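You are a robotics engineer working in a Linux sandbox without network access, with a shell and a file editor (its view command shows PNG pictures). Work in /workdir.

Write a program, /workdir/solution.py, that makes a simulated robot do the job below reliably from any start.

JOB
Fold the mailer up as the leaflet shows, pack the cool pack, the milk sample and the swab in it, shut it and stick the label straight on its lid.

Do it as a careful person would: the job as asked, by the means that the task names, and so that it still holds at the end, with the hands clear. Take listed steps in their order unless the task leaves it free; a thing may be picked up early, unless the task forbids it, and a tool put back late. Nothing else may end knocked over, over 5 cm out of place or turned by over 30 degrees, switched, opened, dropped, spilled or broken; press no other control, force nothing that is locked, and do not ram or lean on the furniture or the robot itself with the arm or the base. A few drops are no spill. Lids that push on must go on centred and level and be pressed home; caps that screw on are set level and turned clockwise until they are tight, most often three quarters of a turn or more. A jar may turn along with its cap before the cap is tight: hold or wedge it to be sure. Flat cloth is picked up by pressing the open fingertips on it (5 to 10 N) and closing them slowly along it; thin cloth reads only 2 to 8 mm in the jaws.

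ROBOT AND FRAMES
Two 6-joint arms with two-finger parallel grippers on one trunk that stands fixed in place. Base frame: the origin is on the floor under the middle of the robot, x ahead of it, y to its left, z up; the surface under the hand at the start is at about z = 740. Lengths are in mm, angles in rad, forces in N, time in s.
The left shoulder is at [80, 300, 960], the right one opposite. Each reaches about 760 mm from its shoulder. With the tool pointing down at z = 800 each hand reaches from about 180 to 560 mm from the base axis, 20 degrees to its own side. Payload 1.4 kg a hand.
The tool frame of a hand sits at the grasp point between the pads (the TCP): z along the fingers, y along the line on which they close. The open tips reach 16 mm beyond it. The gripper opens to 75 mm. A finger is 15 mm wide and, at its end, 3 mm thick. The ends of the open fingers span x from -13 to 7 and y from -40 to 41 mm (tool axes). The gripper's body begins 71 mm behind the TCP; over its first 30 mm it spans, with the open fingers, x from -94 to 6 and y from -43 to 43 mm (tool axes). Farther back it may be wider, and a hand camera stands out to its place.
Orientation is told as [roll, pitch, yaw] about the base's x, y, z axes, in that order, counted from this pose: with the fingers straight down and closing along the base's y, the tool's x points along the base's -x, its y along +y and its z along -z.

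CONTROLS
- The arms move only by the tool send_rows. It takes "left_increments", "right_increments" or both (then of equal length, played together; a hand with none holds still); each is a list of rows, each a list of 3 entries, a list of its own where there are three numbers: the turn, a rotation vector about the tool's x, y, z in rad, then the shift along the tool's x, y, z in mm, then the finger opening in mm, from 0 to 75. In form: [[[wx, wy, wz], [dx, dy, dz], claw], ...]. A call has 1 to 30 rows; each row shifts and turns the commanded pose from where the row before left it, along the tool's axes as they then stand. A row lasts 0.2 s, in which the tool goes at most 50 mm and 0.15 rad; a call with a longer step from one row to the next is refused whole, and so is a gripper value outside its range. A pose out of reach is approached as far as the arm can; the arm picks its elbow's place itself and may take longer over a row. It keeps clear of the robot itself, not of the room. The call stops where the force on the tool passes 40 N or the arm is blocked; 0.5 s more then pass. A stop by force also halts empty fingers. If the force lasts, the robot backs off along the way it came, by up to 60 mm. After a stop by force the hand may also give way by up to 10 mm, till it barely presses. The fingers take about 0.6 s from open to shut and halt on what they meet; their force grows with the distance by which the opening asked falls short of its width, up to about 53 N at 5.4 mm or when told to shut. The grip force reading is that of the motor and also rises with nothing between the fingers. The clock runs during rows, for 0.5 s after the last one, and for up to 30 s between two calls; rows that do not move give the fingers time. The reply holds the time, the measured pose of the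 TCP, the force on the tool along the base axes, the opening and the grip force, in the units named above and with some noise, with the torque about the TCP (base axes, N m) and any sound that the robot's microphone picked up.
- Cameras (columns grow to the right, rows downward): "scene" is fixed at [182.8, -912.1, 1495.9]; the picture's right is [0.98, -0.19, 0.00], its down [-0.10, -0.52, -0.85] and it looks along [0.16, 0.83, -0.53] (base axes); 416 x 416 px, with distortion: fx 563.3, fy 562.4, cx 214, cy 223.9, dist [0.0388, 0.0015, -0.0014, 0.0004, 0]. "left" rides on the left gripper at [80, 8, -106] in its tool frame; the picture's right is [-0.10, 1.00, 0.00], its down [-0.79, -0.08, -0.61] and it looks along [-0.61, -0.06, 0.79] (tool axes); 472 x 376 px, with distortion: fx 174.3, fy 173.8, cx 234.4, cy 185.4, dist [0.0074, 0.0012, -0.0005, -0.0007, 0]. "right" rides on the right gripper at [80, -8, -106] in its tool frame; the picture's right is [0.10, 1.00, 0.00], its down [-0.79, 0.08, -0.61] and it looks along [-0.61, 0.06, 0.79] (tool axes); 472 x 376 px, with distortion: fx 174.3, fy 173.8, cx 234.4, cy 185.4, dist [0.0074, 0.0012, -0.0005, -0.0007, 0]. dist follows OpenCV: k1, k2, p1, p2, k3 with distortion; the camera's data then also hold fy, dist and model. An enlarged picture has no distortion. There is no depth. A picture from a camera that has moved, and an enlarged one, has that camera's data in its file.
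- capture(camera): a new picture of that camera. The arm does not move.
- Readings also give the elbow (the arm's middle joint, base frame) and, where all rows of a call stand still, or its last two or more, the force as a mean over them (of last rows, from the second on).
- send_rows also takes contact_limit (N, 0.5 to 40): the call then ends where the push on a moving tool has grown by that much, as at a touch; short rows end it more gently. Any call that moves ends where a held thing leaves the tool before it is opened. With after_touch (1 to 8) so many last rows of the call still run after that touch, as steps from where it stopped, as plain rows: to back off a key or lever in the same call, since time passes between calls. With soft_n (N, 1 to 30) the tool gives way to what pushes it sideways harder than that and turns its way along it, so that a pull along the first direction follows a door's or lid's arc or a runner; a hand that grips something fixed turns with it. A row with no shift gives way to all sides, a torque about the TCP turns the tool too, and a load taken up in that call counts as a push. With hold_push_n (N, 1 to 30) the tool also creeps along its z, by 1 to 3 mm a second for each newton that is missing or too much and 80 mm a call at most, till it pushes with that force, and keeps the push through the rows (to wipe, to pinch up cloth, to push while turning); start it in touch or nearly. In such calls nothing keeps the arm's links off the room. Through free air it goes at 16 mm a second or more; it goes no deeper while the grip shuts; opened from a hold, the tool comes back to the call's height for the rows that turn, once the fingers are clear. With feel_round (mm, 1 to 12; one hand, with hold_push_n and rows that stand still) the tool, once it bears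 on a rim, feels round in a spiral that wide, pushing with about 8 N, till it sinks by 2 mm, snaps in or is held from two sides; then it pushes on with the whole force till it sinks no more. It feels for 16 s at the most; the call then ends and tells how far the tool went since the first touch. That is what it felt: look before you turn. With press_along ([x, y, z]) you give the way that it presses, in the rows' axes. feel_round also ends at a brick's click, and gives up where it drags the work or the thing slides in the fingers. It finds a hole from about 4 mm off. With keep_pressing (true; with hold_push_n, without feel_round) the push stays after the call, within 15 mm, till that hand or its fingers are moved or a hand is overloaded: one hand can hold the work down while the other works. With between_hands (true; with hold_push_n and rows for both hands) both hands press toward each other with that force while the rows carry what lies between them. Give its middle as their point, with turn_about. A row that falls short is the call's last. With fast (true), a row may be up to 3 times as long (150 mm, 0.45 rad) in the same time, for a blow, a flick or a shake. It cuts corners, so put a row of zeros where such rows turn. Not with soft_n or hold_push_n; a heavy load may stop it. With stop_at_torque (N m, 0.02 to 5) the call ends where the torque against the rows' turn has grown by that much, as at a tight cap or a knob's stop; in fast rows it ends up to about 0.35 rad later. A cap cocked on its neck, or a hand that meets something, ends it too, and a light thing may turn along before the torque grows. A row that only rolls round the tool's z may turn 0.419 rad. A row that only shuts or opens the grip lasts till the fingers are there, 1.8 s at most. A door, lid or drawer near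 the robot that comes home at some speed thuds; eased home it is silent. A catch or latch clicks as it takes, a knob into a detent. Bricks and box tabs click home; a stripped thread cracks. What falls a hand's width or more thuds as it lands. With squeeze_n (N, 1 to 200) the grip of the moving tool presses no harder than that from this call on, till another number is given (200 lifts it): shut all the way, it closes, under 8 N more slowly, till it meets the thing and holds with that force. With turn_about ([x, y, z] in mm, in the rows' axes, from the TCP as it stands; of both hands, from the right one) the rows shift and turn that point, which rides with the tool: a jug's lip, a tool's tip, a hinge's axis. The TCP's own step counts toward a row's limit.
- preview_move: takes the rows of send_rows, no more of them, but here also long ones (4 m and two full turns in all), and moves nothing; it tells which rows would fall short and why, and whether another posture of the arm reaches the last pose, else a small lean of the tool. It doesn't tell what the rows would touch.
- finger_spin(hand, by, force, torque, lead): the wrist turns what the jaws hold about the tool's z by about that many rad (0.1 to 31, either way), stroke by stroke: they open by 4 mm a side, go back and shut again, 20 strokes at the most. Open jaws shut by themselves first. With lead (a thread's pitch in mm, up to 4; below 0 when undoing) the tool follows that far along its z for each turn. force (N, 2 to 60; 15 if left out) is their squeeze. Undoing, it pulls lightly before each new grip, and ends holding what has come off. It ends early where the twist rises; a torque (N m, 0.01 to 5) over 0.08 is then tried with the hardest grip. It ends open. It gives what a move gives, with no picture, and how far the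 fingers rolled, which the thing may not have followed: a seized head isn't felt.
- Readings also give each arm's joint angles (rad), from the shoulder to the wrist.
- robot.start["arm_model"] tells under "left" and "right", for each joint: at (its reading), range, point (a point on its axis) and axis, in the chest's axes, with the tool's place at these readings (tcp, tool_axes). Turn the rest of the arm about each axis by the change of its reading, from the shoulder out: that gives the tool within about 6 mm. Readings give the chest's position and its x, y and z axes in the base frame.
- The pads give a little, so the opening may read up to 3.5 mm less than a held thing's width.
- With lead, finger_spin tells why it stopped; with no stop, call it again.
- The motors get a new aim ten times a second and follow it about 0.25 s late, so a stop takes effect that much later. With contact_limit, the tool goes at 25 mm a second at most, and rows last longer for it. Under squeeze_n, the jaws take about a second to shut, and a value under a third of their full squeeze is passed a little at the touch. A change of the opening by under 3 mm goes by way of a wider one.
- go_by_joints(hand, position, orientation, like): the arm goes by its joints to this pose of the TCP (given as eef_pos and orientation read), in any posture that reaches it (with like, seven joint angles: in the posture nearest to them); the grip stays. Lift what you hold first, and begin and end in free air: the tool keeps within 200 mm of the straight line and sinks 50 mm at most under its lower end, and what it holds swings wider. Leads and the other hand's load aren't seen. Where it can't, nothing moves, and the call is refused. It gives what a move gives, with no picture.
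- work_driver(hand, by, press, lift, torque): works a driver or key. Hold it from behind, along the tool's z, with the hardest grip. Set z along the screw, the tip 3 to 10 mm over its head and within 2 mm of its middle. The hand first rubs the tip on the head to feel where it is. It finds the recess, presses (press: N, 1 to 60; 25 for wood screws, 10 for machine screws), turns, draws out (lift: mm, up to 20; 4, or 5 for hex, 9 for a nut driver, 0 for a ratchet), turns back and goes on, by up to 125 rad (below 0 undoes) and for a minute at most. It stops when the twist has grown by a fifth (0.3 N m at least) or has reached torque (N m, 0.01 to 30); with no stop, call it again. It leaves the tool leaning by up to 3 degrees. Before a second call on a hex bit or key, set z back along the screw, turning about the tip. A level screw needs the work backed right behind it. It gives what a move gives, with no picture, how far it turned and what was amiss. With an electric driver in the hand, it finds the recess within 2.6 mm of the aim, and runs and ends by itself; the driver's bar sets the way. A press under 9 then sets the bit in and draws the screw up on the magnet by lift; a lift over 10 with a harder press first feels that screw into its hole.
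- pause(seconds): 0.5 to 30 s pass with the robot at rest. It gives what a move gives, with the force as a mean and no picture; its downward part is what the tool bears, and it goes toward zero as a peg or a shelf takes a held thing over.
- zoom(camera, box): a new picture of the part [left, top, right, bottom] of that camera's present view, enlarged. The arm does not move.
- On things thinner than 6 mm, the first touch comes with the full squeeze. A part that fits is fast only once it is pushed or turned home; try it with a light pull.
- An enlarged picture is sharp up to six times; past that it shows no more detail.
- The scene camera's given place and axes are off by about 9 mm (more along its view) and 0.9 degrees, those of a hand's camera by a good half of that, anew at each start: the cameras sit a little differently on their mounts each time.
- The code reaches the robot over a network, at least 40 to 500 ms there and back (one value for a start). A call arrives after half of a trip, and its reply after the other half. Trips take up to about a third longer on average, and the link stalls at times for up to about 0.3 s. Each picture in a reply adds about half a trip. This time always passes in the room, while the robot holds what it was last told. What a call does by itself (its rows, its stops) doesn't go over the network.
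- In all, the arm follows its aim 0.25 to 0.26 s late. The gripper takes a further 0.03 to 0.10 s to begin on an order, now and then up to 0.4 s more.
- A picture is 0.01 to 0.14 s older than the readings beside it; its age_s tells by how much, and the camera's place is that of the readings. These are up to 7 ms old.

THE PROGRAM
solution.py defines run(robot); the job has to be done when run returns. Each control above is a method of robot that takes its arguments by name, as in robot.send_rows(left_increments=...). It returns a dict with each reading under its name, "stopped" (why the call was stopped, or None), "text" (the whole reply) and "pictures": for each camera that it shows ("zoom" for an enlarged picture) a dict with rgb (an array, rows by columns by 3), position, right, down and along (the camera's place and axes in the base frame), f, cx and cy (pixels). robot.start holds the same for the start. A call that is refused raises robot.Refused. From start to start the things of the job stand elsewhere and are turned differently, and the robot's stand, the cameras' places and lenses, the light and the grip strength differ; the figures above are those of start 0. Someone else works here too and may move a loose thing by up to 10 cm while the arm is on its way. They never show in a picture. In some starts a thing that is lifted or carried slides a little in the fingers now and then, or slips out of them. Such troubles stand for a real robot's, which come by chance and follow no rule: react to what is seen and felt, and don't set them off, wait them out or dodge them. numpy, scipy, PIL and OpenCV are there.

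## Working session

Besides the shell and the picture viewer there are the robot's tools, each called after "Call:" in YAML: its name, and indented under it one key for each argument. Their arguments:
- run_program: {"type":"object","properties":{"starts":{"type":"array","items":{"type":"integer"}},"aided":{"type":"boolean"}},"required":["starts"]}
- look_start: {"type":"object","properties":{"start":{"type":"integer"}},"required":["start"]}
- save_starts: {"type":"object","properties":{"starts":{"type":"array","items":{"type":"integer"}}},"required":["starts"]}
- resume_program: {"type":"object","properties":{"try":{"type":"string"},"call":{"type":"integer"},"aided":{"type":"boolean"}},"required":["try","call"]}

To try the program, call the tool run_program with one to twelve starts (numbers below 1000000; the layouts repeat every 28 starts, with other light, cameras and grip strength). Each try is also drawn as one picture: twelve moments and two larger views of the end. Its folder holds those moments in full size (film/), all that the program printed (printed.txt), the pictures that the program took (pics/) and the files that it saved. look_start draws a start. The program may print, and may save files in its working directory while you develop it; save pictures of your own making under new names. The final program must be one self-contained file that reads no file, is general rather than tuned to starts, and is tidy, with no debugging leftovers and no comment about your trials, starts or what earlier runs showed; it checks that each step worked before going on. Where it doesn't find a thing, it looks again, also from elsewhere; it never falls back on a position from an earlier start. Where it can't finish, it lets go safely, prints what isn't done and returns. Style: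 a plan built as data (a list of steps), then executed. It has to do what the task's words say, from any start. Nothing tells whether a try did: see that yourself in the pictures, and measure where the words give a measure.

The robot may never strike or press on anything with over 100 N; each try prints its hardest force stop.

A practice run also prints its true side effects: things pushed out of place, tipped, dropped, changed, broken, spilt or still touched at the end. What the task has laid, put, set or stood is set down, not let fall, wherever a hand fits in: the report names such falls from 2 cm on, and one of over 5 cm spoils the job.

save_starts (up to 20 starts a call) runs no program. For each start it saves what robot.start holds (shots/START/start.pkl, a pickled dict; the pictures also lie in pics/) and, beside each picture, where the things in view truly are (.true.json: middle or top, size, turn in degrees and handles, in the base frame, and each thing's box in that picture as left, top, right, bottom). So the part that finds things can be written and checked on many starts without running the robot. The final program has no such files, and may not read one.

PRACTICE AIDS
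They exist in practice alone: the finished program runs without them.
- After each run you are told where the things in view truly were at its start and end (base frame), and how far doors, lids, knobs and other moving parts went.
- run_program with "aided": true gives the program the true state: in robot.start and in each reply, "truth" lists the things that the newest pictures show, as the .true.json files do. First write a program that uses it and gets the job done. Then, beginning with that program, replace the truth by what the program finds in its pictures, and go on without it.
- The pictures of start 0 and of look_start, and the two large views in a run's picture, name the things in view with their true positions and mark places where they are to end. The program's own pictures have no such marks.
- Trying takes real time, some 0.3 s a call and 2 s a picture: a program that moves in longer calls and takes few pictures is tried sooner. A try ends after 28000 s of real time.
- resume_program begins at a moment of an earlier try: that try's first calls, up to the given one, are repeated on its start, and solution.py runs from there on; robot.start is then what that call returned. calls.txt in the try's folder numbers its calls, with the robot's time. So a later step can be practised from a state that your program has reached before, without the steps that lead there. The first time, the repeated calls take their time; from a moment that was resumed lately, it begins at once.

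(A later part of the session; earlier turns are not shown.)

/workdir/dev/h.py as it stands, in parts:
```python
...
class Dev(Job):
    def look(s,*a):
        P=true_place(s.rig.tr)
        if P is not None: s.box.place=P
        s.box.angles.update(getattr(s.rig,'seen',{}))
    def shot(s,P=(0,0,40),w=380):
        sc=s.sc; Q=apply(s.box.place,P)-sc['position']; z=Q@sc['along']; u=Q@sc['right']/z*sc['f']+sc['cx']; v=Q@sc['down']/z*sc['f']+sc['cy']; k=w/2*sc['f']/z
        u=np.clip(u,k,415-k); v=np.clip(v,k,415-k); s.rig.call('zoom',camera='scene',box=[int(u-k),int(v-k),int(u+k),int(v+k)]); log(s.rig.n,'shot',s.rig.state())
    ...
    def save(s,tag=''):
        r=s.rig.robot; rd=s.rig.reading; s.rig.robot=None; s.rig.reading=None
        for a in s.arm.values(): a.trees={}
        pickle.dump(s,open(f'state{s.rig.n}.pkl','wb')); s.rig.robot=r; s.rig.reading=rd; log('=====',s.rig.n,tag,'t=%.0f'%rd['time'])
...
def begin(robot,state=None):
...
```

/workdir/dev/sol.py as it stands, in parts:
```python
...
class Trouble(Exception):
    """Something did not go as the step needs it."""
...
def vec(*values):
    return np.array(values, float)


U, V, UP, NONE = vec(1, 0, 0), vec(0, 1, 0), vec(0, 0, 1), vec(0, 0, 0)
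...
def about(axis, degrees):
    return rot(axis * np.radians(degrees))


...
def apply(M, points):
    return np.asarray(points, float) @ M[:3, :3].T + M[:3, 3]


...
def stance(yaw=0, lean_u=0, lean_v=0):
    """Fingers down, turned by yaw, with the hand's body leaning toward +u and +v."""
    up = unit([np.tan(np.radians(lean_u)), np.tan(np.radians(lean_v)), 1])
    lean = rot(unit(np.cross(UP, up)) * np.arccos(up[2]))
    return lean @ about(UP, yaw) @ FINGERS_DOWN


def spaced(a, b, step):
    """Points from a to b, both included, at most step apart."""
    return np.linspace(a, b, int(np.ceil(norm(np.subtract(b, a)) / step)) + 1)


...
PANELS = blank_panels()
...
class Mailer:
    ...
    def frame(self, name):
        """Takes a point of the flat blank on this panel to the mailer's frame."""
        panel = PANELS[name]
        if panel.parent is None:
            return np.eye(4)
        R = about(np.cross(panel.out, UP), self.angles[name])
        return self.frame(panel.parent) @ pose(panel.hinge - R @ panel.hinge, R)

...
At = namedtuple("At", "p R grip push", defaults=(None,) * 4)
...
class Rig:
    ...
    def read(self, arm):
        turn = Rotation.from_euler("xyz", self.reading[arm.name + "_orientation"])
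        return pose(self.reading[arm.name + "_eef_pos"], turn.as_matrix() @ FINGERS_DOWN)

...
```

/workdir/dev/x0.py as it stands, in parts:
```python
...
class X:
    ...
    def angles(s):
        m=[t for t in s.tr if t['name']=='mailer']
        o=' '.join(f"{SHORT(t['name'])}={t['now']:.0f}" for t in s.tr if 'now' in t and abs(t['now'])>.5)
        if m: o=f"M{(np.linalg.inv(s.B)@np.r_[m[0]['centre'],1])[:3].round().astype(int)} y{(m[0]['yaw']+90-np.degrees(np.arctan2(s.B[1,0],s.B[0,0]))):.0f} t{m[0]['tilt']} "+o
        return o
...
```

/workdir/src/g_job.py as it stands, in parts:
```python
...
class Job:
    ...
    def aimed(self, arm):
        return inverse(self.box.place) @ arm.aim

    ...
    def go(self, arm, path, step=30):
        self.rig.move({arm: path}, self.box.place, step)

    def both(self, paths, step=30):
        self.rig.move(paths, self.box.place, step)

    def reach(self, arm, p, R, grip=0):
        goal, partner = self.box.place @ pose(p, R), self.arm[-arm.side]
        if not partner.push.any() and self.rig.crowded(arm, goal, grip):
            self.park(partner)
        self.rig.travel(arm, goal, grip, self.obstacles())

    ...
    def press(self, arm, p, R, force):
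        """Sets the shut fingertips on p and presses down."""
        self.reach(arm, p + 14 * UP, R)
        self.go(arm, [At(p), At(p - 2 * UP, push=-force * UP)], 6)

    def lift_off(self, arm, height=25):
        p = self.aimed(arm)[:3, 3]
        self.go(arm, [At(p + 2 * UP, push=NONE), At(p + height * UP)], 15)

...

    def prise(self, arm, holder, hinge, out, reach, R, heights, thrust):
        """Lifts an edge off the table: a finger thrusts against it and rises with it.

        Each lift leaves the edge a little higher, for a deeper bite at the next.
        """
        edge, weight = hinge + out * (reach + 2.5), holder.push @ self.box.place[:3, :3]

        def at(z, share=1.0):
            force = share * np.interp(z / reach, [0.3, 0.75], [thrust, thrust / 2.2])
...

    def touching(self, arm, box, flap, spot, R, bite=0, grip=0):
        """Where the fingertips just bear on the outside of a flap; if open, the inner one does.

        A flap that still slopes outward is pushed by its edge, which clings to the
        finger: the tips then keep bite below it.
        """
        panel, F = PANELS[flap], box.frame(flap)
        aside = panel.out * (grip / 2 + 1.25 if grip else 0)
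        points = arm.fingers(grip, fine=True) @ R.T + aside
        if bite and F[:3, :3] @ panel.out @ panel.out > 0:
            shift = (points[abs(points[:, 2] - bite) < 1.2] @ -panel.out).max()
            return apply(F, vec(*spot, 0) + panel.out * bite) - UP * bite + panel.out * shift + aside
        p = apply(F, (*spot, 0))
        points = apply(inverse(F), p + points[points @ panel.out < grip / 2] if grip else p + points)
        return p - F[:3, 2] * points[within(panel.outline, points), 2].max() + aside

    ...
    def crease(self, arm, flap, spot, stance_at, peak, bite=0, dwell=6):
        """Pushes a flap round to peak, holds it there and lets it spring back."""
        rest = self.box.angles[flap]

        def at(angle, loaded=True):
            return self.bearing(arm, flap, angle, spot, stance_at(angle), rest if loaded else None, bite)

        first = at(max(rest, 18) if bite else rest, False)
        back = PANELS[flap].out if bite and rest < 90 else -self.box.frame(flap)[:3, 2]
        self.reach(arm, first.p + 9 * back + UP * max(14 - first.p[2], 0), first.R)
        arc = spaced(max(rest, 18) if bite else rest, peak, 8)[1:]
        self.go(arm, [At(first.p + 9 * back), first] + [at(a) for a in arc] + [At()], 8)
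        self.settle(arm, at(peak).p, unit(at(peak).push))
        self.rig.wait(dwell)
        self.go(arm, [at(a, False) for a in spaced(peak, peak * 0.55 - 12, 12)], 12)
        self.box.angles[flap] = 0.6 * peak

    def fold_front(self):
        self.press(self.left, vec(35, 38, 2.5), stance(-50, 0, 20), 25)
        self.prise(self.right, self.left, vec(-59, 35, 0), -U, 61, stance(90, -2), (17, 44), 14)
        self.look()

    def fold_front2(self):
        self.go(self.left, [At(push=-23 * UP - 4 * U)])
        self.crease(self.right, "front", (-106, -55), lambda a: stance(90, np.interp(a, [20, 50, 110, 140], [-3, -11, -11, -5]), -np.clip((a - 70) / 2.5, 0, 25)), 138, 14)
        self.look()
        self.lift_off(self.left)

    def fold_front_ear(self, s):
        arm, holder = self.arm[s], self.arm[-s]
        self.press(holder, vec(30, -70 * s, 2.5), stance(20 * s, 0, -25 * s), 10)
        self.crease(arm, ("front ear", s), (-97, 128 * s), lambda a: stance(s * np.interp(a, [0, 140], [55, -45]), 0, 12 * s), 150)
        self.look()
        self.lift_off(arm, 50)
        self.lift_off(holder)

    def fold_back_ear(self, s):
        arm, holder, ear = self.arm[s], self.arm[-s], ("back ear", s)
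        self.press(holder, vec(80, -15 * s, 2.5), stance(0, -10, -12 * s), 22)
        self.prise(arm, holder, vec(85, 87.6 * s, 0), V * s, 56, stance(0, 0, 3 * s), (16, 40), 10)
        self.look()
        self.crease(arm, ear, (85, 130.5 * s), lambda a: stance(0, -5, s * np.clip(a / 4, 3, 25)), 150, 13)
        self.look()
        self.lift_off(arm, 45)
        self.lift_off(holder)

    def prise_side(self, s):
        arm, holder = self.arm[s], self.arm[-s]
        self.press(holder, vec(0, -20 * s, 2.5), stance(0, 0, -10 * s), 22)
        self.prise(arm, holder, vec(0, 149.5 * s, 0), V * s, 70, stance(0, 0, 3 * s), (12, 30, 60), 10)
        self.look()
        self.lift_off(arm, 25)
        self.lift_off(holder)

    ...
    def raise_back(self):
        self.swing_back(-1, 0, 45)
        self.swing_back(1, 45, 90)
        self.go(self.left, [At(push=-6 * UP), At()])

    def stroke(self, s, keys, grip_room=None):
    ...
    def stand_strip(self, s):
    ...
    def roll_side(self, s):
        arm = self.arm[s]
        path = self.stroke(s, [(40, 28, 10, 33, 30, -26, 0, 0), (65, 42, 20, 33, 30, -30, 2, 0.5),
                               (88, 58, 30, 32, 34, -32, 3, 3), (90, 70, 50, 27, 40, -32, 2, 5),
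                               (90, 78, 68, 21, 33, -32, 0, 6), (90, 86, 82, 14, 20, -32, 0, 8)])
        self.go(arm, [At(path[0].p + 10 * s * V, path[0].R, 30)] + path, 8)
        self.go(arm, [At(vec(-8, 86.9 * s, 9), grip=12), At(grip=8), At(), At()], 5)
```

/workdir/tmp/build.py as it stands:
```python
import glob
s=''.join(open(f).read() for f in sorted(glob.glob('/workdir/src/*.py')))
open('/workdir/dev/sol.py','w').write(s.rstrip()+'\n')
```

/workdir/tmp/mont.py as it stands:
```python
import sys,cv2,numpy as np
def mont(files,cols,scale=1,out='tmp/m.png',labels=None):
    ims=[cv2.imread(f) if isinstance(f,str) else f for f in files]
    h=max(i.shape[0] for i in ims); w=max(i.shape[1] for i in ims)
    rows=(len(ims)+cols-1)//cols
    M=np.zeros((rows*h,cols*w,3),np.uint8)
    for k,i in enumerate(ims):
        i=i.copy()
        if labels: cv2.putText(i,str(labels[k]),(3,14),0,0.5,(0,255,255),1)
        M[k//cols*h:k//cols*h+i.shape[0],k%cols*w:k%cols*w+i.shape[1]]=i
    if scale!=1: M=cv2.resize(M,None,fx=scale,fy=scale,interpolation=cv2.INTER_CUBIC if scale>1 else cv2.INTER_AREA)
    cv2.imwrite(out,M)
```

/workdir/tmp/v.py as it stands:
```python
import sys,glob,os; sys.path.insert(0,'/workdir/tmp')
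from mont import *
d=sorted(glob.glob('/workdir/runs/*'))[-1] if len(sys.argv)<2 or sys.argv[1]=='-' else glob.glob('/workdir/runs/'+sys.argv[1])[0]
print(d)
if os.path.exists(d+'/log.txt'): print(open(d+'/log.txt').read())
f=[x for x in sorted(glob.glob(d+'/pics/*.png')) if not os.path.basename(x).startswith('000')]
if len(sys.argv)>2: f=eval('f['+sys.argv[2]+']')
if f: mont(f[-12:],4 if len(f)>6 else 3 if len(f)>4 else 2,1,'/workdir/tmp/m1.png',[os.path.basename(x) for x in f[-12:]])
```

```bash
cd /workdir; python - <<'E'
s=open('src/g_job.py').read()
s=s.replace("-np.clip((a - 70) / 2.5, 0, 25)), 138, 14)","-np.clip((a - 70) / 2.5, 0, 25)), 158, 14)")
s=s.replace("""        self.go(self.left, [At(push=-6 * UP), At()])
""","""        hinge, M = vec(59, 87.6, 0), self.aimed(self.left)
        self.go(self.left, [At(hinge + about(UP, -15) @ (M[:3, 3] - hinge), about(UP, -15) @ M[:3, :3]),
                            At(push=-6 * UP), At()], 8)
        self.box.angles["back ear", 1] = 75
""")
open('src/g_job.py','w').write(s)
E
python tmp/build.py
cat > solution.py <<'E'
import sys; sys.path.insert(0,'/workdir/dev')
from h import *
@guarded
def run(robot):
    j=begin(robot,('025',16)); j.rig.chop=6
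    try:
        j.fold_front2(); j.save(); j.rig.chop=0
        j.fold_front_ear(1); j.save()
        j.fold_front_ear(-1); j.save()
    finally: j.shot((-30,0,30),300)
E
python dev/dry.py; ls runs
```

```text
--
--
--
[" !! ['']", " !! ['']"]
002_start1
004_start5
005_start15
006_start14
006_start15
007_start10
007_start12
007_start19
007_start22
008_start10
008_start12
008_start19
008_start22
009_start10
010_start10
011_start22
012_start10
012_start12
012_start22
013_start12
013_start22
014_start12
014_start22
015_start12
015_start22
016_start12
016_start22
017_start12
017_start22
018_start12
018_start22
019_start12
019_start22
020_start22
021_start22
022_start10
022_start12
022_start19
022_start22
023_start22
024_start22
025_start22
026_start22
027_start22
028_start22
029_start22
030_start22
031_start22
```

Call:
resume_program:
  try: "025_start22"
  call: 16
  aided: true

```text
start 22: the program ran to its end; ended at 123 s after 38 calls; force stops 0; side effects: none; picture: runs/032_start22/film.png
truly, at the start (base frame, mm): mailer middle [349.0, -43.0, 741.0], turned -87.0 degrees; cool pack middle [464.0, 271.0, 750.0], turned -148.0 degrees; mailer inside top [353.0, -42.0, 743.0], turned -87.0 degrees; milk sample middle [408.0, 379.0, 757.0], turned -151.0 degrees; swab middle [607.0, 174.0, 748.0], turned -168.0 degrees; label middle [401.0, -408.0, 815.0], turned -126.0 degrees; mailer left inner wall middle [339.0, 146.0, 741.0], turned to 0.0 degrees (shut 90.0, open 0.0); mailer front wall middle [260.0, -47.0, 741.0], turned to -0.0 degrees (shut 90.0, open 0.0); mailer left wall top middle [341.0, 113.0, 741.0], turned to 0.0 degrees (shut 90.0, open 0.0); mailer right front ear middle [267.0, -161.0, 741.0], turned to -0.0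 degrees (shut 90.0, open 0.0); mailer left outer wall middle [343.0, 79.0, 741.0], turned to -0.0 degrees (shut 90.0, open 0.0); mailer left front ear middle [255.0, 66.0, 741.0], turned to -0.0 degrees (shut 90.0, open 0.0); mailer left back ear middle [431.0, 76.0, 741.0], turned to 0.0 degrees (shut 90.0, open 0.0); mailer right outer wall middle [355.0, -164.0, 741.0], turned to -0.0 degrees (shut 90.0, open 0.0); mailer right wall top middle [357.0, -198.0, 741.0], turned to 0.0 degrees (shut 90.0, open 0.0); mailer back wall middle [439.0, -38.0, 741.0], turned to -0.0 degrees (shut 90.0, open 0.0)
truly, at the end (base frame, mm): mailer middle [367.0, 2.0, 741.0], turned -90.0 degrees; cool pack middle [464.0, 271.0, 750.0], turned -148.0 degrees; mailer inside top [371.0, 2.0, 743.0], turned -90.0 degrees; milk sample middle [408.0, 379.0, 757.0], turned -151.0 degrees; swab middle [607.0, 174.0, 748.0], turned -168.0 degrees; label middle [401.0, -408.0, 815.0], turned -126.0 degrees; mailer left outer wall middle [366.0, 123.0, 742.0], turned to 0.2 degrees (shut 90.0, open 0.0); mailer right front ear middle [305.0, -112.0, 771.0], turned to -12.6 degrees (shut 90.0, open 0.0); mailer right outer wall middle [367.0, -120.0, 742.0], turned to 0.1 degrees (shut 90.0, open 0.0); mailer left back ear middle [454.0, 116.0, 742.0], turned to 0.3 degrees (shut 90.0, open 0.0); mailer left front ear middle [309.0, 115.0, 771.0], turned to -0.3 degrees (shut 90.0, open 0.0); mailer right wall top middle [367.0, -154.0, 742.0], turned to 1.2 degrees (shut 90.0, open 0.0); mailer left wall top middle [366.0, 157.0, 742.0], turned to 1.2 degrees (shut 90.0, open 0.0); mailer back wall middle [456.0, 2.0, 742.0], turned to 0.0 degrees (shut 90.0, open 0.0); mailer right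 inner wall middle [368.0, -187.0, 742.0], turned to -0.0 degrees (shut 90.0, open 0.0); mailer front wall middle [310.0, 1.0, 772.0], turned to 95.1 degrees (shut 90.0, open 0.0)
truly, parts that move: mailer left inner wall turns from 90 (shut) to 0 (open) degrees: 0 at the start, 0 to 1.9 on the way, 1.2 at the end; mailer front wall turns from 90 (shut) to 0 (open) degrees: -0 at the start, -0 to 160.5 on the way, 95.1 at the end; mailer left wall top turns from 90 (shut) to 0 (open) degrees: 0 at the start, 0 to 7.3 on the way, 1.2 at the end; mailer right front ear turns from 90 (shut) to 0 (open) degrees: -0 at the start, -76.4 to -0 on the way, -12.6 at the end; mailer left outer wall turns from 90 (shut) to 0 (open) degrees: -0 at the start, -12 to 0.2 on the way, 0.2 at the end; mailer left front ear turns from 90 (shut) to 0 (open) degrees: -0 at the start, -76.4 to 21.8 on the way, -0.3 at the end; mailer left back ear turns from 90 (shut) to 0 (open) degrees: 0 at the start, 0 to 0.3 on the way, 0.3 at the end; mailer right outer wall turns from 90 (shut) to 0 (open) degrees: -0 at the start, -0 to 3.5 on the way, 0.1 at the end
```

```bash
cd /workdir; python tmp/v.py -
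```

```text
/workdir/runs/032_start22
17 fold_front2 l[29 41 -2]e[-6 3 -2]F[-4 0 -21] | 
20 crease r[-104 -55 30]e[-4 0 -2]F[5 -0 2] | front=46
21 crease r[-55 -55 49]e[1 0 0]F[4 0 -0] | front=98
22 crease r[-23 -56 35]e[-0 -1 1]F[4 1 -10] | rfe=-10 front=140 lfe=-10
23 crease r[-19 -55 26]e[-3 -0 4]F[5 3 -17] | rfe=-40 front=151 lfe=-40
24 settle r[-15 -55 19]e[-1 -0 1]F[3 1 -10] | rfe=-75 front=160 lfe=-75
25 wait rfe=-76 lfe=-76
26 crease r[-57 -54 48]e[-1 1 -0]F[0 -0 -1] | rfe=-43 front=98 lfe=-43
27 crease r[-79 -54 46]e[-1 1 -0]F[0 -1 -1] | front=95
===== 28 t=59
34 press r[29 -70 2]e[-1 -0 1]F[0 1 -12] | 
37 crease l[-61 110 41]e[-31 54 4]F[1 -13 -5] | t2 M[-11 -11]y7 lfe=21 ro=3 lo=-10 lt=6 rbe=2 li=2 front=117
38 wait t3 M[-11 -12]y8 
39 crease l[-44 108 41]e[-24 2 5]F[4 -0 -4] | t3 M[-4 -7]y3 lo=-12 lt=7 front=122
40 lift_off l[-11 114 85]e[-1 0 -1]F[0 1 0] | M[4 3]y-3 ro=1 rbe=1 lfe=5 lo=0 lt=1 front=95
41 lift_off r[30 -64 25]e[-1 1 -1]F[1 -1 2] | M[4 4]y-3 
===== 41 t=92
43 travel l[30 71 16]e[0 1 -1]F[-0 -0 1] | M[4 4]y-3 
44 press l[30 72 1]e[0 2 1]F[-0 -2 -12] | M[4 4]y-3 
48 travel r[-77 -103 57]e[-2 1 0]F[0 -0 0] | M[4 4]y-3 rfe=-40 front=89
49 crease r[-17 -58 14]e[-9 4 -0]F[-0 -1 2] | M[4 4]y-3 ro=0 rfe=-13 front=95 lfe=-0 rt=1
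50 wait M[4 3]y-3 
51 crease r[-10 -105 13]e[-2 0 -1]F[1 -1 3] | M[4 3]y-3 
===== 53 t=122
54 shot 
```

```bash
cd /workdir; python - <<'E'
s=open('src/g_job.py').read()
s=s.replace("-np.clip((a - 70) / 2.5, 0, 25)), 158, 14)\n        self.look()\n","-np.clip((a - 70) / 2.5, 0, 25)), 151, 14)\n        self.look()\n        self.box.angles.update({('front ear', s): -28 for s in (1, -1)})\n")
s=s.replace("""        self.crease(arm, ("front ear", s), (-97""","""        self.box.angles["front ear", s] = -28
        self.crease(arm, ("front ear", s), (-97""")
s=s.replace('''    def fold_back_ear(self, s):''','''    def right_front(self):
        self.press(self.left, vec(35, 38, 2.5), stance(-50, 0, 20), 12)
        self.box.angles["front"] = 75
        self.crease(self.right, "front", (-106, -55), lambda a: stance(90, -11, -10), 93, 0, 0.5)
        self.box.angles["front"] = 88
        self.look()
        self.lift_off(self.right, 45)
        self.lift_off(self.left)

    def fold_back_ear(self, s):''')
s=s.replace("for a in spaced(peak, peak * 0.55 - 12, 12)], 12)","for a in spaced(peak, max(peak * 0.55 - 12, rest - 5), 12)], 12)")
open('src/g_job.py','w').write(s)
E
python tmp/build.py
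cat > solution.py <<'E'
import sys; sys.path.insert(0,'/workdir/dev')
from h import *
@guarded
def run(robot):
    j=begin(robot,('025',16)); j.rig.chop=0
    try:
        j.fold_front2(); j.save()
        j.fold_front_ear(1); j.save()
        j.fold_front_ear(-1); j.save()
        j.right_front(); j.save()
        j.fold_back_ear(1); j.save()
        j.fold_back_ear(-1); j.save()
        j.prise_side(1); j.save()
        j.prise_side(-1); j.save()
        j.raise_back(); j.save()
        j.stand_strip(-1); j.look(); j.save(); j.rig.chop=3
        j.roll_side(-1); j.save()
    finally: j.shot((0,0,50),300)
E
python dev/dry.py
```

```text
--
--
--
--
--
--
--
--
raise_back left hand,link,box,joint,table [56. 54.  3. 36. 51.] at [24. 97. 37.]
--
stand_strip right hand,link,box,joint,table [49. 47.  2. 55. 79.] at [ -8. -60.  89.]
--
roll_side right hand,link,box,joint,table [48. 49.  2. 42. 58.] at [ -8. -82.  17.]
roll_side right hand,link,box,joint,table [60. 65.  4. 47. 50.] at [ -8. -87.   9.]
--
[" !! ['']", '189 roll_side r[-8 -87 9]e[0 0 0]F[0 0 -8]g8.0 | ']
```

Call:
resume_program:
  try: "025_start22"
  call: 16
  aided: true

```text
start 22: the program ran to its end; ended at 205 s after 84 calls; force stops 1, the hardest at 40 N; side effects: ms box back is still touched; picture: runs/033_start22/film.png
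truly, at the start (base frame, mm): mailer middle [349.0, -43.0, 741.0], turned -87.0 degrees; cool pack middle [464.0, 271.0, 750.0], turned -148.0 degrees; mailer inside top [353.0, -42.0, 743.0], turned -87.0 degrees; milk sample middle [408.0, 379.0, 757.0], turned -151.0 degrees; swab middle [607.0, 174.0, 748.0], turned -168.0 degrees; label middle [401.0, -408.0, 815.0], turned -126.0 degrees; mailer left inner wall middle [339.0, 146.0, 741.0], turned to 0.0 degrees (shut 90.0, open 0.0); mailer front wall middle [260.0, -47.0, 741.0], turned to -0.0 degrees (shut 90.0, open 0.0); mailer left wall top middle [341.0, 113.0, 741.0], turned to 0.0 degrees (shut 90.0, open 0.0); mailer right front ear middle [267.0, -161.0, 741.0], turned to -0.0 degrees (shut 90.0, open 0.0); mailer left outer wall middle [343.0, 79.0, 741.0], turned to -0.0 degrees (shut 90.0, open 0.0); mailer left front ear middle [255.0, 66.0, 741.0], turned to -0.0 degrees (shut 90.0, open 0.0); mailer left back ear middle [431.0, 76.0, 741.0], turned to 0.0 degrees (shut 90.0, open 0.0); mailer right outer wall middle [355.0, -164.0, 741.0], turned to -0.0 degrees (shut 90.0, open 0.0); mailer right wall top middle [357.0, -198.0, 741.0], turned to 0.0 degrees (shut 90.0, open 0.0); mailer back wall middle [439.0, -38.0, 741.0], turned to -0.0 degrees (shut 90.0, open 0.0)
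truly, at the end (base frame, mm): mailer middle [367.0, 6.0, 742.0], turned -90.0 degrees; cool pack middle [464.0, 271.0, 750.0], turned -148.0 degrees; mailer inside top [371.0, 6.0, 743.0], turned -90.0 degrees; swab middle [607.0, 174.0, 748.0], turned -168.0 degrees; label middle [401.0, -408.0, 815.0], turned -126.0 degrees; mailer back wall middle [457.0, 7.0, 741.0], turned to 0.0 degrees (shut 90.0, open 0.0); mailer right back ear middle [455.0, -107.0, 742.0], turned to 0.0 degrees (shut 90.0, open 0.0); mailer left back ear middle [455.0, 95.0, 768.0], turned to 88.2 degrees (shut 90.0, open 0.0); mailer right wall top middle [367.0, -149.0, 742.0], turned to 0.0 degrees (shut 90.0, open 0.0); mailer right outer wall middle [367.0, -115.0, 742.0], turned to 0.1 degrees (shut 90.0, open 0.0); mailer right inner wall middle [368.0, -182.0, 742.0], turned to -0.0 degrees (shut 90.0, open 0.0); mailer right lid wing middle [546.0, -95.0, 742.0], turned to 0.1 degrees (shut 90.0, open 0.0); mailer lid middle [544.0, 7.0, 742.0], turned to 0.0 degrees (shut 90.0, open 0.0); mailer left front ear middle [334.0, 96.0, 770.0], turned to 85.5 degrees (shut 90.0, open 0.0); mailer left outer wall middle [366.0, 128.0, 742.0], turned to 0.1 degrees (shut 90.0, open 0.0); mailer right front ear middle [335.0, -84.0, 770.0], turned to 84.5 degrees (shut 90.0, open 0.0)
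truly, parts that move: mailer left inner wall turns from 90 (shut) to 0 (open) degrees: 0 at the start, 0 to 0 on the way, -0 at the end; mailer front wall turns from 90 (shut) to 0 (open) degrees: -0 at the start, -0 to 152.2 on the way, 90.6 at the end; mailer left wall top turns from 90 (shut) to 0 (open) degrees: 0 at the start, 0 to 0.1 on the way, 0.1 at the end; mailer right front ear turns from 90 (shut) to 0 (open) degrees: -0 at the start, -49.2 to 143.8 on the way, 84.5 at the end; mailer left outer wall turns from 90 (shut) to 0 (open) degrees: -0 at the start, -0 to 0.1 on the way, 0.1 at the end; mailer left front ear turns from 90 (shut) to 0 (open) degrees: -0 at the start, -49.2 to 145.6 on the way, 85.5 at the end; mailer left back ear turns from 90 (shut) to 0 (open) degrees: 0 at the start, 0 to 149.8 on the way, 88.2 at the end; mailer right outer wall turns from 90 (shut) to 0 (open) degrees: -0 at the start, -0 to 0.1 on the way, 0.1 at the end
```

```bash
cd /workdir; python tmp/v.py - | grep -v "prise\|press\|lift_off"
```

```text
/workdir/runs/033_start22
17 fold_front2 l[29 41 -2]e[-6 3 -2]F[-4 0 -21] | 
21 crease r[-20 -55 30]e[-2 0 2]F[4 2 -12] | rfe=-28 front=147 lfe=-28
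22 settle r[-19 -55 28]e[-1 0 3]F[5 2 -13] | rfe=-39 front=150 lfe=-39
23 wait rfe=-49 front=152 lfe=-49
24 crease r[-82 -54 45]e[0 1 0]F[0 -0 0] | rfe=-26 front=90 lfe=-26
===== 25 t=56
34 crease l[-41 55 40]e[-6 -0 0]F[-0 -1 0] | lfe=146 front=78
35 wait 
36 crease l[-24 107 38]e[-1 -0 -1]F[0 1 3] | lfe=86
===== 38 t=90
49 crease r[-40 -55 40]e[-6 0 1]F[-0 1 0] | rfe=144 front=79
50 wait 
51 crease r[-24 -106 40]e[-1 1 0]F[0 -0 1] | rfe=85
===== 53 t=121
59 crease r[-61 -55 48]e[-1 0 -0]F[2 -0 -0] | front=92
60 wait 
61 crease r[-84 -56 41]e[-1 -1 -2]F[-1 -0 5] | front=91
===== 63 t=138
84 crease l[84 51 24]e[-1 0 -0]F[0 -1 -3] | lbe=149
85 wait 
86 crease l[84 108 40]e[-1 0 -1]F[-0 1 0] | lbe=88
===== 88 t=190
 !! ['stopped in row 3 (left hand): the force on the tool passed its limit at 40 N (the readings are from after the stop); the commanded pose is now the measured one']
100 shot 
sol.Trouble: a move ended early (stopped in row 3 (left hand): the force on the tool passed its limit at 40 N (the readings are from after the stop); the commanded pose is now the measured one)
```

```bash
cd /workdir; tail -22 runs/033_start22/log.txt
```

```text
69 press r[75 -17 -2]e[-5 -2 -3]F[0 -1 -21] | 
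72 prise l[85 151 -0]e[0 5 -0]F[-0 -3 -5] | 
73 prise l[86 139 -0]e[1 -2 -0]F[-0 -9 -4] r[76 -12 0]e[-4 3 -0]F[1 7 -22] | 
74 prise l[87 137 14]e[2 -2 -2]F[0 -9 3] r[76 -12 1]e[-4 3 0]F[1 7 -22] | lbe=14
75 prise l[87 141 9]e[2 -2 1]F[0 -5 -0] r[75 -16 -1]e[-5 -1 -2]F[0 3 -21] | lbe=9
76 prise l[84 153 6]e[-1 -0 -2]F[1 0 3] r[74 -17 -2]e[-6 -2 -2]F[1 -1 -21] | lbe=0
77 prise l[85 149 -0]e[-0 3 -0]F[0 -3 -4] | 
78 prise l[85 139 0]e[-0 -2 0]F[0 -9 -5] r[76 -12 0]e[-4 3 -0]F[0 7 -22] | 
79 prise l[85 127 38]e[-0 -1 -2]F[0 -5 0] r[76 -15 -0]e[-4 -0 -1]F[1 3 -22] | lbe=43
80 prise l[85 137 22]e[0 -3 2]F[-0 -4 -2] r[75 -15 -1]e[-5 -0 -1]F[1 3 -22] | lbe=24
81 prise l[84 153 19]e[-1 -0 -1]F[1 0 2] r[75 -17 -1]e[-5 -2 -2]F[0 -1 -22] | lbe=19
84 crease l[84 51 24]e[-1 0 -0]F[0 -1 -3] | lbe=149
85 wait 
86 crease l[84 108 40]e[-1 0 -1]F[-0 1 0] | lbe=88
===== 88 t=190
95 press l[76 18 -3]e[-4 3 -3]F[0 1 -19] | 
98 prise r[85 -150 0]e[0 -4 0]F[-0 3 -6] | 
 !! ['stopped in row 3 (left hand): the force on the tool passed its limit at 40 N (the readings are from after the stop); the commanded pose is now the measured one']
99 prise r[87 -144 1]e[0 0 0]F[0 0 0] l[78 10 4]e[0 0 0]F[0 0 0] | 
100 shot 
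sol.Trouble: a move ended early (stopped in row 3 (left hand): the force on the tool passed its limit at 40 N (the readings are from after the stop); the commanded pose is now the measured one)
play:434 < move:419 < move:47 < both:533 < play:575 < prise:582 < fold_back_ear:669 < run:12 < run:81
```

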